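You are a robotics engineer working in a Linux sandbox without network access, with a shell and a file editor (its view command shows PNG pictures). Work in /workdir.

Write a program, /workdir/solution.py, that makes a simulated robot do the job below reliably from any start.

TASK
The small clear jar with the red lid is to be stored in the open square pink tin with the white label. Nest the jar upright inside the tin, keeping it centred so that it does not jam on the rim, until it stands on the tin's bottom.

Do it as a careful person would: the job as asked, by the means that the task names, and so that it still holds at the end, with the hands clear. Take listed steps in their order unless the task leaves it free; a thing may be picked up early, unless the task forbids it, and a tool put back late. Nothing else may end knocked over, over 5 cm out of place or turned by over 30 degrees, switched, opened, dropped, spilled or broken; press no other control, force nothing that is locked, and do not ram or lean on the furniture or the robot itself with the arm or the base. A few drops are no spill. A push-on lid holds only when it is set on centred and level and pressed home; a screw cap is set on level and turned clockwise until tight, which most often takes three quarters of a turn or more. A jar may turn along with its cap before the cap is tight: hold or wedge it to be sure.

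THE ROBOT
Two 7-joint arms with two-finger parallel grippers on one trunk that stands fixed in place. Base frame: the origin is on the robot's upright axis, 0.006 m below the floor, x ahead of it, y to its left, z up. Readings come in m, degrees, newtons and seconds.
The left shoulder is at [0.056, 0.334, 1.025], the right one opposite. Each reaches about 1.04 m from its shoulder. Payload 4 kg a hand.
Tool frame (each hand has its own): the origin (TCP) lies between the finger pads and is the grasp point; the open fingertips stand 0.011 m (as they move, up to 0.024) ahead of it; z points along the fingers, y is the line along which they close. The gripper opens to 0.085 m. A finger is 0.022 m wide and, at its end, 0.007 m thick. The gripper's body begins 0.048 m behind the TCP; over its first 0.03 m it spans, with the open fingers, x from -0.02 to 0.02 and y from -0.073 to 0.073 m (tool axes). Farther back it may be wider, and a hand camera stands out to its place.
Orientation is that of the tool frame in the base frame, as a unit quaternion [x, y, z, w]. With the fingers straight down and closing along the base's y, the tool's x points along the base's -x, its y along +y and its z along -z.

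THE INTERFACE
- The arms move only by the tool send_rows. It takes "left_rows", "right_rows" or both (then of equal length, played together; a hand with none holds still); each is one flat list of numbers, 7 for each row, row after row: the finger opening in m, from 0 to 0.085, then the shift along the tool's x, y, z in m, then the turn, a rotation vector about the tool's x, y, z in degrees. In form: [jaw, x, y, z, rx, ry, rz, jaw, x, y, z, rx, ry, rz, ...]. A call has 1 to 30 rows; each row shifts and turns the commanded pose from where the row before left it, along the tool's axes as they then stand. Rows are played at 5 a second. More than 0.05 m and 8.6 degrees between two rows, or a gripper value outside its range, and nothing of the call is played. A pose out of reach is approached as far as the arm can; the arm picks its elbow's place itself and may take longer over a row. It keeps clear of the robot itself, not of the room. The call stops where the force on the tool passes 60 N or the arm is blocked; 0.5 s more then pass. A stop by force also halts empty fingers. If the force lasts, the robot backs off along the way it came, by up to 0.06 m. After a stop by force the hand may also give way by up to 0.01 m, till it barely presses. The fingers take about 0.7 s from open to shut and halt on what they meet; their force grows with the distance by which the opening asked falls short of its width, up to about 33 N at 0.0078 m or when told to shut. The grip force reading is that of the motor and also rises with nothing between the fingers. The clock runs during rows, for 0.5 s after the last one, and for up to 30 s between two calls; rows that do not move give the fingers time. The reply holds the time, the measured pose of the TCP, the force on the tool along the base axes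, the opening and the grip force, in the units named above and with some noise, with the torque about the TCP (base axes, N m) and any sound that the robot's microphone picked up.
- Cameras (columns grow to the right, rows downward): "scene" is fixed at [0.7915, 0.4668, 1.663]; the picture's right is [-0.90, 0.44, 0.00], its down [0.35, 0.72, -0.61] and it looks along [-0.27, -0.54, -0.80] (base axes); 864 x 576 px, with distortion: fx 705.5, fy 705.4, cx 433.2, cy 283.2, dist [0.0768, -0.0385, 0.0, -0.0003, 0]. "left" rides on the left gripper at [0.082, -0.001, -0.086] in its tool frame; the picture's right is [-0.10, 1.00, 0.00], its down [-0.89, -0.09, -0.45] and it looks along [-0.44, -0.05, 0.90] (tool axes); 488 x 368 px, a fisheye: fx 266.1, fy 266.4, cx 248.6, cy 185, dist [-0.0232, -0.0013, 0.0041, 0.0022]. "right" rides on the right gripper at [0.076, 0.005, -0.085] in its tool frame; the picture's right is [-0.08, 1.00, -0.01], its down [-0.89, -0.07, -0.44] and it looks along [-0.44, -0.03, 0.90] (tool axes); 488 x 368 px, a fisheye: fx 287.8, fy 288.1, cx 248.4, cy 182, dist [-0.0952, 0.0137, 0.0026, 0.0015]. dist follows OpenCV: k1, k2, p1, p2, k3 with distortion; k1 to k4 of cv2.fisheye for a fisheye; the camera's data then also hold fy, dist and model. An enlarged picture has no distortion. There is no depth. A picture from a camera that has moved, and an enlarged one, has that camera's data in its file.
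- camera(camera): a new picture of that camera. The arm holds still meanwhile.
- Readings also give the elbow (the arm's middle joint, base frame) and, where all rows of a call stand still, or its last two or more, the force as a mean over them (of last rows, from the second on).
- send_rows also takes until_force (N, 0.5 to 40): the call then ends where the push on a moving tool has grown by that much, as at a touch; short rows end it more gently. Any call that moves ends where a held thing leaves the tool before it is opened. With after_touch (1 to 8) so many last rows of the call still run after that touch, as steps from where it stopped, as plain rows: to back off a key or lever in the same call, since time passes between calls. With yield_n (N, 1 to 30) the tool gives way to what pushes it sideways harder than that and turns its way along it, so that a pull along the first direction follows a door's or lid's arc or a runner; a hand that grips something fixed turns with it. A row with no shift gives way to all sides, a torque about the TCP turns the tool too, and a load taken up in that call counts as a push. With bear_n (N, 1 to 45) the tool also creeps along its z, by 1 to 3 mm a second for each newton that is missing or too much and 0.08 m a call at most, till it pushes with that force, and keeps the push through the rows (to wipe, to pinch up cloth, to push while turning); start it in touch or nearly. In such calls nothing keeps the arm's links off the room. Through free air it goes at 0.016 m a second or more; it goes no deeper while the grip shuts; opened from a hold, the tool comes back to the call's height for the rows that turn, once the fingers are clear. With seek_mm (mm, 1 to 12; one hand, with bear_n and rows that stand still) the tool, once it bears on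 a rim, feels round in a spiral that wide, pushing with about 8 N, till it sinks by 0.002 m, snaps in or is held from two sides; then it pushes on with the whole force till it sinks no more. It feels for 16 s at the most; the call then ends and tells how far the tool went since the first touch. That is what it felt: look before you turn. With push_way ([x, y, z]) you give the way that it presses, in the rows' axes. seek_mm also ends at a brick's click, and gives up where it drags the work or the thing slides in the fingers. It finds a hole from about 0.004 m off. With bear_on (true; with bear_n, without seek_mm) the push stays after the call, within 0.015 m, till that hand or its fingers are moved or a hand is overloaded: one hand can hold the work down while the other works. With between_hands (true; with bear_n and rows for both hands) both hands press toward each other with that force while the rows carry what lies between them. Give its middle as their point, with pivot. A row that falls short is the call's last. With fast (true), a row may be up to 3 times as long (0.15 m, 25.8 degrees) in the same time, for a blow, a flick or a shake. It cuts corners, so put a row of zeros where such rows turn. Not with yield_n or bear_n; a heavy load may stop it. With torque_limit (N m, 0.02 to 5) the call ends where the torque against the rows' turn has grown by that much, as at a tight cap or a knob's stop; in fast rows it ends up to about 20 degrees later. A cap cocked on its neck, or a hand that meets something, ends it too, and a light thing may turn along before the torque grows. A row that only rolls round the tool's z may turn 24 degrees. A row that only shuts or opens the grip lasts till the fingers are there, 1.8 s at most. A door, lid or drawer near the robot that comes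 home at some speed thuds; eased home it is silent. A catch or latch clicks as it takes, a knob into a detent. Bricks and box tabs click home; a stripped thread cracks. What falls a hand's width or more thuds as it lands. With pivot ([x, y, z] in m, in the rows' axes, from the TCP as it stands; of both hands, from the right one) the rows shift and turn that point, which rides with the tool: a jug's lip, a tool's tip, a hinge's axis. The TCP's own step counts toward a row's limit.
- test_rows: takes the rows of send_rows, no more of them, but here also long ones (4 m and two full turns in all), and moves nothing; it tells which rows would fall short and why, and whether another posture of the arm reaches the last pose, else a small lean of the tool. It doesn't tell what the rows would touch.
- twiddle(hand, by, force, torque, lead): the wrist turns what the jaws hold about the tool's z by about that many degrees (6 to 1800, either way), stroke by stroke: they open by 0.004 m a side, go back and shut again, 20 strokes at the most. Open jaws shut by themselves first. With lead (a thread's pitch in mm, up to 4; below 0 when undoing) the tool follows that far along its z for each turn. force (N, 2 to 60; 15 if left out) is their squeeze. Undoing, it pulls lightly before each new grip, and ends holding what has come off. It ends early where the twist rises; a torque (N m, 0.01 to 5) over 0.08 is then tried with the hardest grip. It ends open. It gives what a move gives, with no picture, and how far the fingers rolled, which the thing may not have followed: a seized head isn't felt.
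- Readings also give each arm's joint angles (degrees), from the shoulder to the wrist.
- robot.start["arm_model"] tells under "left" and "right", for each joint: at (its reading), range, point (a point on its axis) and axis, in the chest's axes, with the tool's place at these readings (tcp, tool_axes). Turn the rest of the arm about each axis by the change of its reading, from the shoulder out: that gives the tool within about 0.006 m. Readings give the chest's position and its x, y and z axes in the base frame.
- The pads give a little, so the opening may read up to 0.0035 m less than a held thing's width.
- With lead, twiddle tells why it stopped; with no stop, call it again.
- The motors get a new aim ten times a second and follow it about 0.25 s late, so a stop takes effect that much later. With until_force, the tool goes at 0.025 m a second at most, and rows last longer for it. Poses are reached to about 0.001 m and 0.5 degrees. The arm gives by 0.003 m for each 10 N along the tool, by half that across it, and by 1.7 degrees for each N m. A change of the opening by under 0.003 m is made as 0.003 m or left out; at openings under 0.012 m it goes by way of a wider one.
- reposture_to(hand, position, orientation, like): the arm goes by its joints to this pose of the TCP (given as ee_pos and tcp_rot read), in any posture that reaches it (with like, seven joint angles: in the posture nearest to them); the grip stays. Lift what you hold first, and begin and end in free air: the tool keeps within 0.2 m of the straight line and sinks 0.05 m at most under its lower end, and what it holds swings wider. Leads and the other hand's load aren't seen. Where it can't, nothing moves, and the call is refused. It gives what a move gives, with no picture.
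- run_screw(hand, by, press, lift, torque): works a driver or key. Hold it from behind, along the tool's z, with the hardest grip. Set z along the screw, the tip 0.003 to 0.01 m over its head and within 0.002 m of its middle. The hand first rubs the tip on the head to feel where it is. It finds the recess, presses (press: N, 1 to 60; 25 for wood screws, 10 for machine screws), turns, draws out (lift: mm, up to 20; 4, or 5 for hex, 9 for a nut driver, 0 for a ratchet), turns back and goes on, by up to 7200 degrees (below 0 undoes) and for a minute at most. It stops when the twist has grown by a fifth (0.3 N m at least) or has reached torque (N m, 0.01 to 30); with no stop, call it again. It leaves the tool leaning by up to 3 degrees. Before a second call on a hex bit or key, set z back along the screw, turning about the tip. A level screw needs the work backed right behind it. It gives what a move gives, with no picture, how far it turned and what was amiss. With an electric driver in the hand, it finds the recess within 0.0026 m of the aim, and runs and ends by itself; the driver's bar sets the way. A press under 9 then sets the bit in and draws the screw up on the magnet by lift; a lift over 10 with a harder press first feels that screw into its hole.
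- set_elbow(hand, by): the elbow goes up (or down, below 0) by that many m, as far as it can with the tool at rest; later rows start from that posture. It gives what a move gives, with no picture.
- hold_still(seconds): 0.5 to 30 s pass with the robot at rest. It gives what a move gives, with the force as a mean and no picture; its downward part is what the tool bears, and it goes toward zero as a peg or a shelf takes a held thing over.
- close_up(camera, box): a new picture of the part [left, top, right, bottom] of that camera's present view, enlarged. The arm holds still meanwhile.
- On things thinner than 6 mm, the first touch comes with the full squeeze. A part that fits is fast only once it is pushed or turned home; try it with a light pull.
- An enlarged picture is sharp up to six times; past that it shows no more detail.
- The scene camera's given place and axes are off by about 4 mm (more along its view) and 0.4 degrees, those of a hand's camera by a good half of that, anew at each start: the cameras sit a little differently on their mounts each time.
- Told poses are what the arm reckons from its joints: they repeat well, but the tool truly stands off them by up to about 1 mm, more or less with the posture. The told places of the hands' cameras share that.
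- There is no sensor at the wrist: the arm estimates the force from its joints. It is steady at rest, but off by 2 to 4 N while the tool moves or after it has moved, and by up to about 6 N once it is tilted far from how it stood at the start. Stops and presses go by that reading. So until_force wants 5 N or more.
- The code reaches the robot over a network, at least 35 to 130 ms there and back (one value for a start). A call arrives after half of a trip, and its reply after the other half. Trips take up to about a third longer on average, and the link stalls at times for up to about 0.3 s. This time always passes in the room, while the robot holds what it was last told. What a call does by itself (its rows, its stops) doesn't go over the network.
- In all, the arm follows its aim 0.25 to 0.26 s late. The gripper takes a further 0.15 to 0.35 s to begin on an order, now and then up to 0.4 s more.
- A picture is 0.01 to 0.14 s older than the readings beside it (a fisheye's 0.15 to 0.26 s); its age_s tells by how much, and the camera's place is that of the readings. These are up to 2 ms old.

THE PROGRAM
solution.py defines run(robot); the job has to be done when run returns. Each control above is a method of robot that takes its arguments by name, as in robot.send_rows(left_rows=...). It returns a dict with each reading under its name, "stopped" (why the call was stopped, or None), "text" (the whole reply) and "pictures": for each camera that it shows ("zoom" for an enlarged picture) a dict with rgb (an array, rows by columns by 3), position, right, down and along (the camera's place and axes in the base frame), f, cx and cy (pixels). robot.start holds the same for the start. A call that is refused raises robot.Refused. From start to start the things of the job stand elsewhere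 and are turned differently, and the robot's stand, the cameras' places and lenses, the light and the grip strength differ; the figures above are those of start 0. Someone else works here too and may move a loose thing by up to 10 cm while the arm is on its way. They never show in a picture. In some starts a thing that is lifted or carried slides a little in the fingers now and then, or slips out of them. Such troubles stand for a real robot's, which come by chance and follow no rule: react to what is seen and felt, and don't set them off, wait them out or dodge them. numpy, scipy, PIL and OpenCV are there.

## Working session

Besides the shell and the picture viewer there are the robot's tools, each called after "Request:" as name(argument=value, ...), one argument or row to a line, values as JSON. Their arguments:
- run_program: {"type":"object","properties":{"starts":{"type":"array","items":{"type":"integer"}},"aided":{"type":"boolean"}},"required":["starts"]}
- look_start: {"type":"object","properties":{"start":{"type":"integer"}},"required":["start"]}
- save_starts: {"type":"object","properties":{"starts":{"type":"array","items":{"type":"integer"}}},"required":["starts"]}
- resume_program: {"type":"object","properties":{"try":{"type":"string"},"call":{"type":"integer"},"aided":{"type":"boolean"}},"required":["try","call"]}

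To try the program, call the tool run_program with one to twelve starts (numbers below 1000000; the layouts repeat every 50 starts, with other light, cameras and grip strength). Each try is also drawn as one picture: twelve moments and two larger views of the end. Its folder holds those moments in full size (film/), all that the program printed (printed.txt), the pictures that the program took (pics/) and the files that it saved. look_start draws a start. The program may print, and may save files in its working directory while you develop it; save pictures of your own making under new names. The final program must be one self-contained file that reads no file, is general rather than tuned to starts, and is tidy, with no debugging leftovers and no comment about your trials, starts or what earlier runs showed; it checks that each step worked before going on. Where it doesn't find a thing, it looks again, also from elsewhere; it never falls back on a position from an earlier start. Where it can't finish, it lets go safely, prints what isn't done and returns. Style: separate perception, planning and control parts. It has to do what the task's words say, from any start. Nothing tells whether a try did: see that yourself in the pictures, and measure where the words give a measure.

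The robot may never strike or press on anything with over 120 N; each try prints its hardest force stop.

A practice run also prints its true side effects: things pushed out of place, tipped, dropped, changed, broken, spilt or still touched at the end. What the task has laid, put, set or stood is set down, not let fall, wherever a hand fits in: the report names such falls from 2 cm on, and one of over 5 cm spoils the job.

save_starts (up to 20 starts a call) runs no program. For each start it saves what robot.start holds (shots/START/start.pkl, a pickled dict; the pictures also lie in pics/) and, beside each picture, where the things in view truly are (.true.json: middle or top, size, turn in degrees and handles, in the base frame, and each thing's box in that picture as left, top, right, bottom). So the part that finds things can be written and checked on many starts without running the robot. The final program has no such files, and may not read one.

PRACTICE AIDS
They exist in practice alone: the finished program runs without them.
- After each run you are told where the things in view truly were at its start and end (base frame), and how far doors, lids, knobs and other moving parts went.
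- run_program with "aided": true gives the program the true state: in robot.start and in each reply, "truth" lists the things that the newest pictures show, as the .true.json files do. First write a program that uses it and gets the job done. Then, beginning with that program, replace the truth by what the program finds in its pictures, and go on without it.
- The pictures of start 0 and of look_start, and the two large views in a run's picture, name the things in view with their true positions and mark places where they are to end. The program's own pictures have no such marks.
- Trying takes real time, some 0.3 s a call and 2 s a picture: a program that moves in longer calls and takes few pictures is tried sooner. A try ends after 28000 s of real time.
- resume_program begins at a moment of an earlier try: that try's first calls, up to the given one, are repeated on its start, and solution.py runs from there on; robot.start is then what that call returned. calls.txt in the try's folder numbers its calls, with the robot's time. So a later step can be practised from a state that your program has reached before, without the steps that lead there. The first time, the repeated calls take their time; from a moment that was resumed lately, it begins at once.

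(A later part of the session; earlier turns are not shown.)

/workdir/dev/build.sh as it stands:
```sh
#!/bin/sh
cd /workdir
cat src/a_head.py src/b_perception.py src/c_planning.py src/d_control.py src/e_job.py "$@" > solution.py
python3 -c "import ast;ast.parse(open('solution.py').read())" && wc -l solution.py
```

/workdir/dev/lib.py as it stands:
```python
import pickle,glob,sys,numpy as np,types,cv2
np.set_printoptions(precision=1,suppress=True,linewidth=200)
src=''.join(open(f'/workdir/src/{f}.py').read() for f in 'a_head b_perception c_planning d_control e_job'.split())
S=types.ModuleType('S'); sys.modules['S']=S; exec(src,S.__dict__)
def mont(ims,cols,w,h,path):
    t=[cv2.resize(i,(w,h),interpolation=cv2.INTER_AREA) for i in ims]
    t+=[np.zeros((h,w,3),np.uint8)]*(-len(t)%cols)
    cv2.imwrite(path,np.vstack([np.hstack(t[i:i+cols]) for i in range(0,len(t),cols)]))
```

Request:
run_program(
  starts=[305,309,314,322,323,301,328,105,221,212,326,321],
  aided=true,
)

```text
start 305: the program ran to its end; ended at 134 s after 112 calls; force stops 0; side effects: none; picture: runs/034_start305/film.png
truly, at the start (base frame, m): trim jar middle [0.4, 0.223, 0.849], turned 122.0 degrees; tea tin middle [0.438, -0.202, 0.858], turned 95.0 degrees; flask cup middle [0.506, 0.147, 1.034], turned -14.0 degrees; vacuum flask middle [0.506, 0.147, 0.928], turned -14.0 degrees; sponge middle [0.351, 0.061, 0.818]; lid middle [0.552, -0.19, 0.811], turned -55.0 degrees
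truly, at the end (base frame, m): trim jar middle [0.434, -0.198, 0.853], turned 158.0 degrees; tea tin middle [0.434, -0.198, 0.858], turned 94.0 degrees; lid middle [0.552, -0.19, 0.811], turned -55.0 degrees; teaspoon middle [0.368, -0.348, 0.809], turned -26.0 degrees; sponge middle [0.351, 0.061, 0.818]; flask cup middle [0.506, 0.147, 1.034], turned -14.0 degrees; vacuum flask middle [0.506, 0.147, 0.928], turned -14.0 degrees; enamel mug middle [0.702, -0.196, 0.842], turned 141.0 degrees; kettle lid middle [0.679, -0.417, 1.016], turned to -0.0 degrees (shut 0.0, open 82.0); lunch box lid middle [0.447, -0.609, 0.869], turned to -0.0 degrees (shut 0.0, open 105.0); kettle middle [0.689, -0.443, 0.916], turned -69.0 degrees; kettle base middle [0.677, -0.413, 0.813], turned -69.0 degrees; kettle switch middle [0.607, -0.5, 0.84], turned to 0.0 degrees (shut 0.0, open 14.0); enamel mug middle [0.778, -0.037, 0.842], turned 8.0 degrees; lunch box middle [0.449, -0.608, 0.823], turned -56.0 degrees
truly, parts that move: lunch box lid turns from 0 (shut) to 105 (open) degrees: -0 at the start, -0 to -0 on the way, -0 at the end; kettle lid turns from 0 (shut) to 82 (open) degrees: -0 at the start, -0 to -0 on the way, -0 at the end; kettle switch turns from 0 (shut) to 14 (open) degrees: 0 at the start, 0 to 0 on the way, 0 at the end
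57s carry:the jar is not in the fingers. h=43 r=123 | Done: the jar stands upright on the tin's bottom.

start 309: the program ran to its end; ended at 181 s after 160 calls; force stops 0; side effects: none; picture: runs/034_start309/film.png
truly, at the start (base frame, m): trim jar middle [0.679, 0.316, 0.843], turned -173.0 degrees; tea tin middle [0.715, -0.132, 0.852], turned 144.0 degrees
truly, at the end (base frame, m): trim jar middle [0.714, -0.133, 0.847], turned 135.0 degrees; tea tin middle [0.714, -0.133, 0.852], turned 144.0 degrees; teaspoon middle [0.817, -0.237, 0.803], turned 54.0 degrees; lid middle [0.931, -0.119, 0.805], turned -30.0 degrees; sponge middle [0.711, 0.149, 0.812]
truly, parts that move: kettle lid turns from 0 (shut) to 82 (open) degrees: -0 at the start, -0 to -0 on the way, -0 at the end; lunch box lid turns from 0 (shut) to 105 (open) degrees: -0 at the start, -0 to -0 on the way, -0 at the end; kettle switch turns from 0 (shut) to 14 (open) degrees: 0 at the start, 0 to 0 on the way, 0 at the end
48s carry:the jar is not in the fingers. h=45 r=359 | 98s carry:the jar is not in the fingers. h=46 r=169 | Done: the jar stands upright on the tin's bottom.

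start 314: the program ran to its end; ended at 95 s after 91 calls; force stops 0; side effects: none; picture: runs/034_start314/film.png
truly, at the start (base frame, m): trim jar middle [0.794, 0.258, 0.849], turned 81.0 degrees; tea tin middle [0.674, -0.061, 0.858], turned -98.0 degrees; sponge middle [0.678, 0.044, 0.818]; teaspoon middle [0.724, -0.283, 0.809], turned 34.0 degrees
truly, at the end (base frame, m): trim jar middle [0.675, -0.061, 0.853], turned 38.0 degrees; tea tin middle [0.675, -0.061, 0.858], turned -96.0 degrees; sponge middle [0.678, 0.044, 0.818]; teaspoon middle [0.724, -0.283, 0.809], turned 34.0 degrees; lid middle [0.93, -0.204, 0.811], turned 21.0 degrees; enamel mug middle [1.004, -0.006, 0.842], turned 82.0 degrees; flask cup middle [0.959, 0.228, 1.034], turned -10.0 degrees; vacuum flask middle [0.959, 0.228, 0.928], turned -10.0 degrees
Done: the jar stands upright on the tin's bottom.

start 322: the program ran to its end; ended at 107 s after 93 calls; force stops 0; side effects: none; picture: runs/034_start322/film.png
truly, at the start (base frame, m): trim jar middle [0.892, 0.114, 0.849], turned -107.0 degrees; tea tin middle [0.675, 0.055, 0.858], turned -107.0 degrees
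truly, at the end (base frame, m): trim jar middle [0.676, 0.053, 0.853], turned -150.0 degrees; tea tin middle [0.676, 0.053, 0.858], turned -105.0 degrees; sponge middle [0.745, 0.248, 0.817]; flask cup middle [0.971, 0.224, 1.033], turned -27.0 degrees; vacuum flask middle [0.971, 0.224, 0.928], turned -27.0 degrees; lid middle [0.953, -0.113, 0.81], turned -23.0 degrees
Done: the jar stands upright on the tin's bottom.

start 323: the program ran to its end; ended at 76 s after 64 calls; force stops 0; side effects: none; picture: runs/034_start323/film.png
truly, at the start (base frame, m): trim jar middle [0.746, 0.057, 0.845], turned 59.0 degrees; tea tin middle [0.608, -0.031, 0.854], turned -76.0 degrees; sponge middle [0.631, 0.101, 0.814]
truly, at the end (base frame, m): trim jar middle [0.609, -0.031, 0.849], turned 42.0 degrees; tea tin middle [0.609, -0.031, 0.854], turned -75.0 degrees; sponge middle [0.631, 0.101, 0.814]; flask cup middle [0.837, 0.108, 1.029], turned -6.0 degrees; vacuum flask middle [0.837, 0.108, 0.924], turned -6.0 degrees; lid middle [0.813, -0.23, 0.806], turned -54.0 degrees
Done: the jar stands upright on the tin's bottom.

start 301: the program ran to its end; ended at 198 s after 177 calls; force stops 0; side effects: none; picture: runs/034_start301/film.png
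truly, at the start (base frame, m): trim jar middle [0.813, -0.038, 0.838], turned 128.0 degrees; tea tin middle [0.656, -0.146, 0.847], turned -29.0 degrees
truly, at the end (base frame, m): trim jar middle [0.656, -0.149, 0.842], turned 106.0 degrees; tea tin middle [0.656, -0.149, 0.847], turned -30.0 degrees; teaspoon middle [0.756, -0.235, 0.798], turned 19.0 degrees; sponge middle [0.692, 0.11, 0.807]; lid middle [0.918, -0.148, 0.799], turned 64.0 degrees; flask cup middle [0.862, 0.192, 1.022], turned -52.0 degrees; vacuum flask middle [0.862, 0.192, 0.917], turned -52.0 degrees
truly, parts that move: kettle lid turns from 0 (shut) to 82 (open) degrees: -0 at the start, -0 to -0 on the way, -0 at the end
** t=38.1 trim jar moved [-58.  12.   0.] since t=35.5 | ** t=39.2 trim jar moved [-5.  1.  0.] since t=38.1 | 65s carry:the jar is not in the fingers. h=44 r=152 | 106s carry:the jar is not in the fingers. h=45 r=146 | Done: the jar stands upright on the tin's bottom.

start 328: the program ran to its end; ended at 101 s after 86 calls; force stops 0; side effects: none; picture: runs/034_start328/film.png
truly, at the start (base frame, m): trim jar middle [0.831, 0.16, 0.838], turned 175.0 degrees; tea tin middle [0.655, -0.222, 0.847], turned -66.0 degrees
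truly, at the end (base frame, m): trim jar middle [0.654, -0.223, 0.842], turned 158.0 degrees; tea tin middle [0.654, -0.223, 0.847], turned -68.0 degrees; sponge middle [0.791, 0.01, 0.807]; teaspoon middle [0.805, -0.356, 0.797], turned 7.0 degrees; lid middle [0.92, -0.234, 0.799], turned -1.0 degrees
truly, parts that move: lunch box lid turns from 0 (shut) to 105 (open) degrees: -0 at the start, -0 to -0 on the way, -0 at the end
Done: the jar stands upright on the tin's bottom.

start 105: the program ran to its end; ended at 175 s after 139 calls; force stops 0; side effects: none; picture: runs/034_start105/film.png
truly, at the start (base frame, m): trim jar middle [0.4, 0.223, 0.849], turned 122.0 degrees; tea tin middle [0.438, -0.202, 0.858], turned 95.0 degrees; flask cup middle [0.506, 0.147, 1.034], turned -14.0 degrees; vacuum flask middle [0.506, 0.147, 0.928], turned -14.0 degrees; sponge middle [0.351, 0.061, 0.818]; lid middle [0.552, -0.19, 0.811], turned -55.0 degrees
truly, at the end (base frame, m): trim jar middle [0.437, -0.201, 0.853], turned 29.0 degrees; tea tin middle [0.437, -0.201, 0.858], turned 92.0 degrees; teaspoon middle [0.368, -0.348, 0.809], turned -26.0 degrees; lid middle [0.552, -0.19, 0.811], turned -55.0 degrees; kettle lid middle [0.679, -0.417, 1.016], turned to -0.0 degrees (shut 0.0, open 82.0); sponge middle [0.351, 0.061, 0.818]; enamel mug middle [0.702, -0.196, 0.842], turned 141.0 degrees; kettle middle [0.689, -0.443, 0.916], turned -69.0 degrees; kettle switch middle [0.607, -0.5, 0.84], turned to 0.0 degrees (shut 0.0, open 14.0); kettle base middle [0.677, -0.413, 0.813], turned -69.0 degrees; flask cup middle [0.506, 0.147, 1.034], turned -14.0 degrees; lunch box lid middle [0.447, -0.609, 0.869], turned to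 -0.0 degrees (shut 0.0, open 105.0); vacuum flask middle [0.506, 0.147, 0.928], turned -14.0 degrees; lunch box middle [0.449, -0.608, 0.823], turned -56.0 degrees; enamel mug middle [0.778, -0.037, 0.842], turned 8.0 degrees
truly, parts that move: lunch box lid turns from 0 (shut) to 105 (open) degrees: -0 at the start, -0 to -0 on the way, -0 at the end; kettle lid turns from 0 (shut) to 82 (open) degrees: -0 at the start, -0 to -0 on the way, -0 at the end; kettle switch turns from 0 (shut) to 14 (open) degrees: 0 at the start, 0 to 0 on the way, 0 at the end
** t=36.1 trim jar moved [61.  7.  0.] since t=33.6 | ** t=37.2 trim jar moved [8. 1. 0.] since t=36.1 | 70s carry:the jar is not in the fingers. h=44 r=386 | Done: the jar stands upright on the tin's bottom.

start 221: the program ran to its end; ended at 82 s after 63 calls; force stops 0; side effects: none; picture: runs/034_start221/film.png
truly, at the start (base frame, m): trim jar middle [0.362, 0.159, 0.854], turned -139.0 degrees; tea tin middle [0.49, -0.162, 0.863], turned 140.0 degrees; flask cup middle [0.518, 0.089, 1.038], turned -12.0 degrees; vacuum flask middle [0.518, 0.089, 0.933], turned -12.0 degrees; sponge middle [0.414, 0.025, 0.823]; teaspoon middle [0.386, -0.344, 0.814], turned -8.0 degrees
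truly, at the end (base frame, m): trim jar middle [0.491, -0.161, 0.858], turned 169.0 degrees; tea tin middle [0.491, -0.161, 0.863], turned 140.0 degrees; teaspoon middle [0.386, -0.344, 0.814], turned -8.0 degrees; sponge middle [0.414, 0.025, 0.823]; flask cup middle [0.518, 0.089, 1.038], turned -12.0 degrees; lid middle [0.57, -0.319, 0.815], turned -49.0 degrees; vacuum flask middle [0.518, 0.089, 0.933], turned -12.0 degrees; enamel mug middle [0.799, -0.061, 0.846], turned 24.0 degrees; enamel mug middle [0.793, -0.227, 0.846], turned 117.0 degrees
truly, parts that move: kettle lid turns from 0 (shut) to 82 (open) degrees: -0 at the start, -0 to -0 on the way, -0 at the end
Done: the jar stands upright on the tin's bottom.

start 212: the program ran to its end; ended at 207 s after 183 calls; force stops 0; side effects: none; picture: runs/034_start212/film.png
truly, at the start (base frame, m): trim jar middle [0.725, 0.236, 0.84], turned 69.0 degrees; tea tin middle [0.736, -0.204, 0.849], turned 99.0 degrees
truly, at the end (base frame, m): trim jar middle [0.737, -0.204, 0.844], turned 70.0 degrees; tea tin middle [0.737, -0.204, 0.849], turned 98.0 degrees; sponge middle [0.789, -0.013, 0.809]; teaspoon middle [0.764, -0.365, 0.8], turned -27.0 degrees; lid middle [0.917, -0.24, 0.802], turned -16.0 degrees; enamel mug middle [1.092, -0.155, 0.833], turned 90.0 degrees
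truly, parts that move: lunch box lid turns from 0 (shut) to 105 (open) degrees: -0 at the start, -0 to -0 on the way, -0 at the end; kettle lid turns from 0 (shut) to 82 (open) degrees: -0 at the start, -0 to -0 on the way, -0 at the end; kettle switch turns from 0 (shut) to 14 (open) degrees: 0 at the start, 0 to 0 on the way, 0 at the end
53s carry:the jar has slid too far in the fing h=34 r=100 | 104s carry:the jar is not in the fingers. h=120 r=98 | Done: the jar stands upright on the tin's bottom.

start 326: the program ran to its end; ended at 101 s after 91 calls; force stops 0; side effects: none; picture: runs/034_start326/film.png
truly, at the start (base frame, m): trim jar middle [0.837, 0.151, 0.844], turned 176.0 degrees; tea tin middle [0.679, -0.2, 0.853], turned -2.0 degrees
truly, at the end (base frame, m): trim jar middle [0.679, -0.199, 0.848], turned 152.0 degrees; tea tin middle [0.679, -0.199, 0.853], turned -1.0 degrees; sponge middle [0.758, 0.059, 0.813]; teaspoon middle [0.803, -0.388, 0.803], turned 48.0 degrees; lid middle [0.929, -0.302, 0.805], turned -59.0 degrees; flask cup middle [0.993, 0.099, 1.028], turned 39.0 degrees
Done: the jar stands upright on the tin's bottom.

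start 321: the program ran to its end; ended at 81 s after 63 calls; force stops 0; side effects: none; picture: runs/034_start321/film.png
truly, at the start (base frame, m): trim jar middle [0.362, 0.159, 0.854], turned -139.0 degrees; tea tin middle [0.49, -0.162, 0.863], turned 140.0 degrees; flask cup middle [0.518, 0.089, 1.038], turned -12.0 degrees; vacuum flask middle [0.518, 0.089, 0.933], turned -12.0 degrees; sponge middle [0.414, 0.025, 0.823]; teaspoon middle [0.386, -0.344, 0.814], turned -8.0 degrees; lid middle [0.57, -0.319, 0.815], turned -49.0 degrees
truly, at the end (base frame, m): trim jar middle [0.49, -0.164, 0.858], turned 167.0 degrees; tea tin middle [0.489, -0.164, 0.863], turned 140.0 degrees; teaspoon middle [0.386, -0.344, 0.814], turned -8.0 degrees; sponge middle [0.414, 0.025, 0.823]; flask cup middle [0.518, 0.089, 1.038], turned -12.0 degrees; lid middle [0.57, -0.319, 0.815], turned -49.0 degrees; vacuum flask middle [0.518, 0.089, 0.933], turned -12.0 degrees; enamel mug middle [0.799, -0.061, 0.846], turned 24.0 degrees; enamel mug middle [0.793, -0.227, 0.846], turned 117.0 degrees
truly, parts that move: kettle lid turns from 0 (shut) to 82 (open) degrees: -0 at the start, -0 to -0 on the way, -0 at the end
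Done: the jar stands upright on the tin's bottom.
```

```bash
cd /workdir && cp -r src dev/src_034 && sh dev/build.sh && grep -n "truth\|pickle\|open(\|imwrite" solution.py
```

```text
1330 solution.py
```

Request:
run_program(
  starts=[30,31,32,33,34,35,36,37,38,39,40,41],
)

```text
start 30: the program crashed; ended at 23 s after 17 calls; force stops 0; side effects: none; picture: runs/035_start30/film.png
truly, at the start (base frame, m): trim jar middle [0.794, 0.215, 0.843], turned -44.0 degrees; tea tin middle [0.909, -0.027, 0.852], turned -82.0 degrees
truly, at the end (base frame, m): trim jar middle [0.794, 0.215, 0.843], turned -44.0 degrees; tea tin middle [0.909, -0.027, 0.852], turned -82.0 degrees; flask cup middle [0.979, 0.099, 1.027], turned -36.0 degrees; lid middle [0.95, -0.236, 0.804], turned 12.0 degrees; sponge middle [0.737, 0.066, 0.812]; teaspoon middle [0.783, -0.36, 0.802], turned 23.0 degrees; vacuum flask middle [0.979, 0.099, 0.922], turned -36.0 degrees; enamel mug middle [1.074, 0.016, 0.835], turned 91.0 degrees; enamel mug middle [1.128, -0.196, 0.835], turned 122.0 degrees
truly, parts that move: kettle lid turns from 0 (shut) to 82 (open) degrees: -0 at the start, -0 to -0 on the way, -0 at the end
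Setback: the tin is not where it seemed to be.
Traceback (most recent call last):
  File "solution.py", line 1330, in run
    Job(robot).run()
    ~~~~~~~~~~~~~~^^
  File "solution.py", line 964, in run
    self.attempt()
    ~~~~~~~~~~~~^^
  File "solution.py", line 978, in attempt
    self.locate()
    ~~~~~~~~~~~^^
  File "solution.py", line 1044, in locate
    self.survey()
    ~~~~~~~~~~~^^
  File "solution.py", line 1053, in survey
    if lookout:
       ^^^^^^^
ValueError: The truth value of an array with more than one element is ambiguous. Use a.any() or a.all()

start 31: the program ran to its end; ended at 79 s after 60 calls; force stops 0; side effects: none; picture: runs/035_start31/film.png
truly, at the start (base frame, m): trim jar middle [0.771, 0.138, 0.844], turned -56.0 degrees; tea tin middle [0.835, -0.22, 0.853], turned -176.0 degrees
truly, at the end (base frame, m): trim jar middle [0.834, -0.221, 0.848], turned -41.0 degrees; tea tin middle [0.834, -0.221, 0.853], turned -176.0 degrees; teaspoon middle [0.78, -0.339, 0.803], turned 9.0 degrees; lid middle [0.941, -0.217, 0.805], turned 13.0 degrees; kettle lid middle [1.06, -0.449, 1.011], turned to -0.0 degrees (shut 0.0, open 82.0); sponge middle [0.711, 0.022, 0.813]; kettle middle [1.068, -0.476, 0.91], turned -71.0 degrees; kettle switch middle [0.985, -0.529, 0.834], turned to 0.0 degrees (shut 0.0, open 14.0); kettle base middle [1.058, -0.446, 0.808], turned -71.0 degrees; lunch box lid middle [0.728, -0.639, 0.863], turned to -0.0 degrees (shut 0.0, open 105.0); enamel mug middle [1.142, -0.153, 0.836], turned 97.0 degrees; lunch box middle [0.73, -0.64, 0.818], turned -106.0 degrees; flask cup middle [0.871, 0.15, 1.028], turned 0.0 degrees; vacuum flask middle [0.871, 0.15, 0.923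], turned 0.0 degrees
truly, parts that move: kettle lid turns from 0 (shut) to 82 (open) degrees: -0 at the start, -0 to -0 on the way, -0 at the end; lunch box lid turns from 0 (shut) to 105 (open) degrees: -0 at the start, -0 to -0 on the way, -0 at the end; kettle switch turns from 0 (shut) to 14 (open) degrees: 0 at the start, 0 to 0 on the way, 0 at the end
Done: the jar stands upright on the tin's bottom.

start 32: the program ran to its end; ended at 96 s after 80 calls; force stops 0; side effects: none; picture: runs/035_start32/film.png
truly, at the start (base frame, m): trim jar middle [0.853, -0.296, 0.843], turned -98.0 degrees; tea tin middle [0.703, -0.306, 0.852], turned 28.0 degrees
truly, at the end (base frame, m): trim jar middle [0.702, -0.303, 0.847], turned -126.0 degrees; tea tin middle [0.701, -0.303, 0.852], turned 27.0 degrees; sponge middle [0.794, -0.17, 0.812]; teaspoon middle [0.729, -0.442, 0.803], turned -16.0 degrees; lid middle [0.962, -0.353, 0.805], turned -58.0 degrees; flask cup middle [0.941, 0.024, 1.028], turned 3.0 degrees; vacuum flask middle [0.941, 0.024, 0.922], turned 3.0 degrees
truly, parts that move: lunch box lid turns from 0 (shut) to 105 (open) degrees: -0 at the start, -0 to -0 on the way, -0 at the end; kettle lid turns from 0 (shut) to 82 (open) degrees: -0 at the start, -0 to -0 on the way, -0 at the end; kettle switch turns from 0 (shut) to 14 (open) degrees: 0 at the start, 0 to 0 on the way, 0 at the end
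Done: the jar stands upright on the tin's bottom.

start 33: the program ran to its end; ended at 106 s after 86 calls; force stops 0; side effects: none; picture: runs/035_start33/film.png
truly, at the start (base frame, m): trim jar middle [0.777, 0.233, 0.848], turned 48.0 degrees; tea tin middle [0.808, -0.404, 0.857], turned -20.0 degrees
truly, at the end (base frame, m): trim jar middle [0.805, -0.402, 0.852], turned 25.0 degrees; tea tin middle [0.805, -0.402, 0.857], turned -21.0 degrees; lunch box lid middle [0.811, -0.598, 0.867], turned to -0.0 degrees (shut 0.0, open 105.0); teaspoon middle [0.764, -0.293, 0.807], turned 26.0 degrees; lunch box middle [0.813, -0.596, 0.822], turned -45.0 degrees; kettle switch middle [1.02, -0.539, 0.838], turned to 0.0 degrees (shut 0.0, open 14.0); kettle lid middle [1.094, -0.458, 1.015], turned to -0.0 degrees (shut 0.0, open 82.0); lid middle [0.956, -0.208, 0.809], turned -1.0 degrees; kettle middle [1.103, -0.484, 0.914], turned -71.0 degrees; kettle base middle [1.093, -0.455, 0.812], turned -71.0 degrees
truly, parts that move: lunch box lid turns from 0 (shut) to 105 (open) degrees: -0 at the start, -0 to -0 on the way, -0 at the end; kettle lid turns from 0 (shut) to 82 (open) degrees: -0 at the start, -0 to -0 on the way, -0 at the end; kettle switch turns from 0 (shut) to 14 (open) degrees: 0 at the start, 0 to 0 on the way, 0 at the end
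Done: the jar stands upright on the tin's bottom.

start 34: the program ran to its end; ended at 374 s after 248 calls; force stops 0; side effects: jar tipped; jar was dropped, not set down; picture: runs/035_start34/film.png
truly, at the start (base frame, m): trim jar middle [0.794, 0.238, 0.848], turned 42.0 degrees; tea tin middle [0.879, 0.079, 0.857], turned 88.0 degrees
truly, at the end (base frame, m): trim jar middle [0.867, 0.093, 0.834], turned -1.0 degrees; tea tin middle [0.884, -0.005, 0.857], turned 87.0 degrees
truly, parts that move: kettle lid turns from 0 (shut) to 82 (open) degrees: -0 at the start, -0 to -0 on the way, -0 at the end; lunch box lid turns from 0 (shut) to 105 (open) degrees: -0 at the start, -0 to -0 on the way, -0 at the end; kettle switch turns from 0 (shut) to 14 (open) degrees: 0 at the start, 0 to 0 on the way, 0 at the end
Setback: the hand was held up with the jar.
Setback: the jar lies where no hand can stand it up.
Setback: the jar lies where no hand can stand it up.
Setback: the jar lies where no hand can stand it up.
Setback: the jar lies where no hand can stand it up.
Setback: the jar lies where no hand can stand it up.
Setback: the jar lies where no hand can stand it up.
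Setback: the jar lies where no hand can stand it up.
Not done: the jar does not stand in the tin, as the jar lies where no hand can stand it up.

start 35: the program ran to its end; ended at 122 s after 92 calls; force stops 0; side effects: none; picture: runs/035_start35/film.png
truly, at the start (base frame, m): trim jar middle [0.764, 0.287, 0.841], turned -115.0 degrees; tea tin middle [0.766, -0.123, 0.85], turned -19.0 degrees
truly, at the end (base frame, m): trim jar middle [0.766, -0.123, 0.845], turned -135.0 degrees; tea tin middle [0.766, -0.123, 0.85], turned -18.0 degrees; teaspoon middle [0.724, -0.282, 0.801], turned -35.0 degrees; lid middle [0.899, -0.155, 0.803], turned 46.0 degrees; sponge middle [0.768, 0.163, 0.81]; lunch box lid middle [0.765, -0.518, 0.861], turned to -0.0 degrees (shut 0.0, open 105.0); lunch box middle [0.767, -0.516, 0.815], turned -53.0 degrees; kettle lid middle [1.052, -0.386, 1.008], turned to -0.0 degrees (shut 0.0, open 82.0); flask cup middle [0.923, 0.224, 1.026], turned -34.0 degrees
truly, parts that move: lunch box lid turns from 0 (shut) to 105 (open) degrees: -0 at the start, -0 to -0 on the way, -0 at the end; kettle lid turns from 0 (shut) to 82 (open) degrees: -0 at the start, -0 to -0 on the way, -0 at the end; kettle switch turns from 0 (shut) to 14 (open) degrees: 0 at the start, 0 to 0 on the way, 0 at the end
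Setback: the lid is not where it belongs at the fingers.
Done: the jar stands upright on the tin's bottom.

start 36: the program ran to its end; ended at 116 s after 98 calls; force stops 0; side effects: none; picture: runs/035_start36/film.png
truly, at the start (base frame, m): trim jar middle [0.898, 0.212, 0.848], turned 4.0 degrees; tea tin middle [0.7, -0.159, 0.857], turned 14.0 degrees
truly, at the end (base frame, m): trim jar middle [0.7, -0.158, 0.852], turned -13.0 degrees; tea tin middle [0.7, -0.158, 0.857], turned 15.0 degrees; sponge middle [0.819, -0.079, 0.816]; teaspoon middle [0.819, -0.335, 0.807], turned 51.0 degrees; lid middle [0.95, -0.257, 0.809], turned 9.0 degrees; flask cup middle [1.011, 0.069, 1.032], turned 12.0 degrees; vacuum flask middle [1.011, 0.069, 0.927], turned 12.0 degrees
Setback: the lid is not where it belongs at the fingers.
Done: the jar stands upright on the tin's bottom.

start 37: the program ran to its end; ended at 104 s after 86 calls; force stops 0; side effects: none; picture: runs/035_start37/film.png
truly, at the start (base frame, m): trim jar middle [0.645, 0.029, 0.838], turned -171.0 degrees; tea tin middle [0.856, -0.402, 0.847], turned -90.0 degrees
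truly, at the end (base frame, m): trim jar middle [0.855, -0.406, 0.842], turned 119.0 degrees; tea tin middle [0.855, -0.406, 0.847], turned -88.0 degrees; teaspoon middle [0.779, -0.338, 0.797], turned 69.0 degrees; lid middle [0.906, -0.213, 0.799], turned -40.0 degrees; kettle lid middle [1.049, -0.455, 1.005], turned to -0.0 degrees (shut 0.0, open 82.0); lunch box lid middle [0.752, -0.595, 0.857], turned to -0.0 degrees (shut 0.0, open 105.0); kettle switch middle [0.976, -0.538, 0.828], turned to 0.0 degrees (shut 0.0, open 14.0); lunch box middle [0.754, -0.593, 0.812], turned -45.0 degrees; kettle middle [1.058, -0.482, 0.904], turned -69.0 degrees; kettle base middle [1.047, -0.452, 0.802], turned -69.0 degrees; sponge middle [0.775, -0.048, 0.806]; enamel mug middle [1.126, -0.238, 0.83], turned 98.0 degrees
truly, parts that move: kettle lid turns from 0 (shut) to 82 (open) degrees: -0 at the start, -0 to -0 on the way, -0 at the end; lunch box lid turns from 0 (shut) to 105 (open) degrees: -0 at the start, -0 to -0 on the way, -0 at the end; kettle switch turns from 0 (shut) to 14 (open) degrees: 0 at the start, 0 to 0 on the way, 0 at the end
Done: the jar stands upright on the tin's bottom.

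start 38: the program ran to its end; ended at 92 s after 72 calls; force stops 0; side effects: none; picture: runs/035_start38/film.png
truly, at the start (base frame, m): trim jar middle [0.794, 0.224, 0.855], turned 24.0 degrees; tea tin middle [0.8, -0.124, 0.864], turned -40.0 degrees
truly, at the end (base frame, m): trim jar middle [0.799, -0.125, 0.859], turned -12.0 degrees; tea tin middle [0.799, -0.125, 0.864], turned -39.0 degrees; teaspoon middle [0.848, -0.201, 0.814], turned 57.0 degrees; sponge middle [0.869, 0.094, 0.824]; lid middle [0.987, -0.129, 0.816], turned 30.0 degrees; flask cup middle [0.992, 0.22, 1.039], turned 59.0 degrees
truly, parts that move: kettle lid turns from 0 (shut) to 82 (open) degrees: -0 at the start, -0 to -0 on the way, -0 at the end; kettle switch turns from 0 (shut) to 14 (open) degrees: 0 at the start, 0 to 0 on the way, 0 at the end
Done: the jar stands upright on the tin's bottom.

start 39: the program ran to its end; ended at 140 s after 123 calls; force stops 0; side effects: none; picture: runs/035_start39/film.png
truly, at the start (base frame, m): trim jar middle [0.669, 0.046, 0.854], turned 6.0 degrees; tea tin middle [0.864, -0.051, 0.863], turned 14.0 degrees
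truly, at the end (base frame, m): trim jar middle [0.865, -0.049, 0.858], turned 6.0 degrees; tea tin middle [0.865, -0.05, 0.863], turned 15.0 degrees; flask cup middle [0.919, 0.08, 1.038], turned -8.0 degrees; vacuum flask middle [0.919, 0.08, 0.933], turned -8.0 degrees; sponge middle [0.701, -0.051, 0.822]; lid middle [0.904, -0.266, 0.815], turned 25.0 degrees; enamel mug middle [1.093, -0.11, 0.846], turned 13.0 degrees; enamel mug middle [1.156, 0.004, 0.846], turned -37.0 degrees; teaspoon middle [0.778, -0.388, 0.813], turned -18.0 degrees
Setback: the jar is not in the fingers.
Done: the jar stands upright on the tin's bottom.

start 40: the program ran to its end; ended at 74 s after 59 calls; force stops 0; side effects: none; picture: runs/035_start40/film.png
truly, at the start (base frame, m): trim jar middle [0.681, 0.115, 0.848], turned 18.0 degrees; tea tin middle [0.744, -0.257, 0.857], turned 88.0 degrees
truly, at the end (base frame, m): trim jar middle [0.743, -0.257, 0.852], turned 24.0 degrees; tea tin middle [0.743, -0.257, 0.857], turned 87.0 degrees; teaspoon middle [0.743, -0.39, 0.808], turned 47.0 degrees; lid middle [0.901, -0.273, 0.81], turned 10.0 degrees; lunch box lid middle [0.691, -0.585, 0.868], turned to -0.0 degrees (shut 0.0, open 105.0); lunch box middle [0.693, -0.583, 0.822], turned -43.0 degrees; sponge middle [0.803, 0.02, 0.817]; kettle lid middle [1.021, -0.522, 1.015], turned to -0.0 degrees (shut 0.0, open 82.0); kettle switch middle [0.938, -0.595, 0.839], turned to 0.0 degrees (shut 0.0, open 14.0); kettle middle [1.026, -0.55, 0.914], turned -77.0 degrees; kettle base middle [1.019, -0.519, 0.812], turned -77.0 degrees; enamel mug middle [1.115, -0.234, 0.841], turned 110.0 degrees
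truly, parts that move: lunch box lid turns from 0 (shut) to 105 (open) degrees: -0 at the start, -0 to -0 on the way, -0 at the end; kettle lid turns from 0 (shut) to 82 (open) degrees: -0 at the start, -0 to -0 on the way, -0 at the end; kettle switch turns from 0 (shut) to 14 (open) degrees: 0 at the start, 0 to 0 on the way, 0 at the end
Done: the jar stands upright on the tin's bottom.

start 41: the program ran to its end; ended at 87 s after 63 calls; force stops 0; side effects: none; picture: runs/035_start41/film.png
truly, at the start (base frame, m): trim jar middle [0.882, -0.014, 0.845], turned 127.0 degrees; tea tin middle [0.689, -0.185, 0.854], turned 1.0 degrees
truly, at the end (base frame, m): trim jar middle [0.689, -0.187, 0.849], turned 138.0 degrees; tea tin middle [0.689, -0.187, 0.854], turned 3.0 degrees; teaspoon middle [0.804, -0.309, 0.805], turned -39.0 degrees; sponge middle [0.779, -0.076, 0.814]; lid middle [0.946, -0.255, 0.807], turned -47.0 degrees; flask cup middle [0.914, 0.081, 1.03], turned -57.0 degrees; vacuum flask middle [0.914, 0.081, 0.924], turned -57.0 degrees
truly, parts that move: kettle lid turns from 0 (shut) to 82 (open) degrees: -0 at the start, -0 to -0 on the way, -0 at the end; kettle switch turns from 0 (shut) to 14 (open) degrees: 0 at the start, 0 to 0 on the way, 0 at the end; lunch box lid turns from 0 (shut) to 105 (open) degrees: -0 at the start, -0 to -0 on the way, -0 at the end
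Done: the jar stands upright on the tin's bottom.
```

View /workdir/runs/035_start34/film.png

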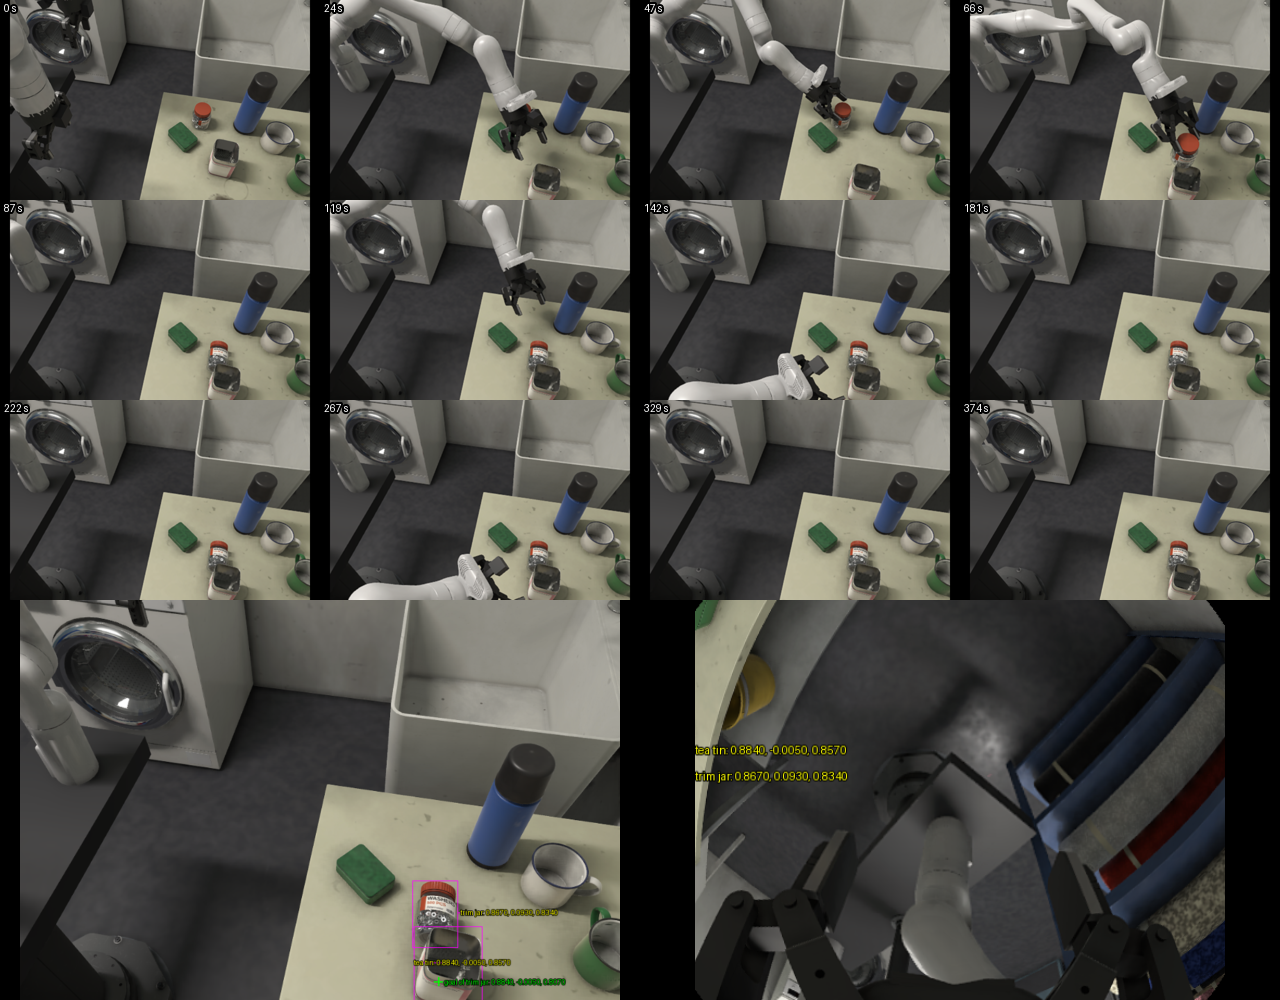

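```bash
cd /workdir && sed -i 's/            if lookout:/            if lookout is not None:/' src/e_job.py && sed -n 1,80p runs/035_start34/calls.txt | tr '\n' ';'; ls runs/035_start34/pics | grep png | head -40 | tr '\n' ' '; echo; cat runs/035_start30/calls.txt | tr '\n' ';'; ls runs/035_start30/pics | grep png | tr '\n' ' '; cat runs/035_start30/pics/001_scene.json; cd dev; python3 - <<'E'
from lib import *
fs=sorted(glob.glob('../runs/035_start30/pics/*.png'))[3:]
ims=[]
for f in fs:
    im=cv2.resize(cv2.imread(f),(488,368)); cv2.putText(im,f.split('/')[-1],(4,16),0,.6,(0,255,255)); ims.append(im)
mont(ims[:9],3,488,368,'../pics/s30.png')
E
```

```text
1 0.2 s camera;2 1.3 s hold_still;3 1.3 s camera;4 2.7 s hold_still;5 2.8 s camera;6 10.6 s send_rows;7 12.3 s send_rows;8 17.2 s send_rows;9 18.3 s hold_still;10 18.4 s camera;11 18.6 s close_up;12 20.5 s send_rows;13 21.5 s hold_still;14 21.6 s camera;15 23.8 s send_rows;16 24.8 s hold_still;17 24.9 s camera;18 25.2 s close_up;19 27.8 s send_rows;20 28.8 s hold_still;21 28.9 s camera;22 29.2 s close_up;23 31.2 s send_rows;24 32.3 s hold_still;25 32.3 s camera;26 32.7 s close_up;27 35.2 s send_rows;28 36.3 s hold_still;29 36.3 s camera;30 36.7 s close_up;31 39.3 s send_rows;32 40.4 s hold_still;33 40.4 s camera;34 40.8 s close_up;35 43.9 s send_rows;36 45.0 s hold_still;37 45.0 s camera;38 45.1 s close_up;39 47.1 s send_rows;40 48.1 s hold_still;41 48.2 s camera;42 48.3 s close_up;43 49.0 s send_rows;44 51.3 s send_rows;45 53.9 s camera;46 55.6 s send_rows;47 60.7 s send_rows;48 60.8 s camera;49 62.0 s hold_still;50 62.0 s camera;51 62.1 s close_up;52 63.9 s send_rows;53 65.4 s send_rows;54 66.5 s hold_still;55 67.6 s send_rows;56 68.6 s hold_still;57 71.1 s send_rows;58 72.5 s send_rows;59 74.0 s send_rows;60 75.4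 s send_rows;61 76.4 s hold_still;62 78.2 s send_rows;63 79.3 s send_rows;64 79.4 s camera;65 80.5 s hold_still;66 80.5 s camera;67 81.6 s hold_still;68 81.7 s camera;69 83.2 s send_rows;70 87.3 s send_rows;71 97.4 s reposture_to;72 102.1 s reposture_to;73 105.7 s send_rows;74 106.8 s hold_still;75 106.8 s camera;76 107.1 s close_up;77 109.1 s send_rows;78 110.1 s hold_still;79 110.2 s camera;80 110.5 s close_up;000_left.png 000_right.png 000_scene.png 001_scene.png 003_left.png 005_right.png 012_left.png 013_zoom.png 016_left.png 020_left.png 021_zoom.png 025_left.png 026_zoom.png 029_left.png 030_zoom.png 034_left.png 035_zoom.png 039_left.png 040_zoom.png 043_left.png 044_zoom.png 048_left.png 049_zoom.png 052_scene.png 056_scene.png 058_left.png 059_zoom.png 075_scene.png 077_left.png 079_right.png 089_left.png 090_zoom.png 093_left.png 094_zoom.png 098_left.png 101_left.png 105_left.png 109_scene.png 111_left.png 113_right.png 
1 0.1 s camera;2 1.1 s hold_still;3 1.2 s camera;4 2.7 s hold_still;5 2.7 s camera;6 10.5 s send_rows;7 12.2 s send_rows;8 17.6 s send_rows;9 18.7 s hold_still;10 18.7 s camera;11 19.0 s camera;12 20.3 s send_rows;13 20.4 s camera;14 21.4 s hold_still;15 21.5 s camera;16 22.6 s hold_still;17 22.7 s camera;000_left.png 000_right.png 000_scene.png 001_scene.png 003_left.png 005_right.png 012_right.png 013_scene.png 015_scene.png 017_right.png 019_left.png {"position": [0.4501, -0.4199, 1.6644], "right": [0.8584, -0.513, 0.0], "down": [-0.3728, -0.6237, -0.687], "along": [0.3525, 0.5897, -0.7266], "f": 800.8, "cx": 456.7, "cy": 287.5, "fy": 800.7, "dist": [0.038, -0.0268, -0.0007, -0.0002, 0], "model": "radial", "age_s": 0.122}
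```

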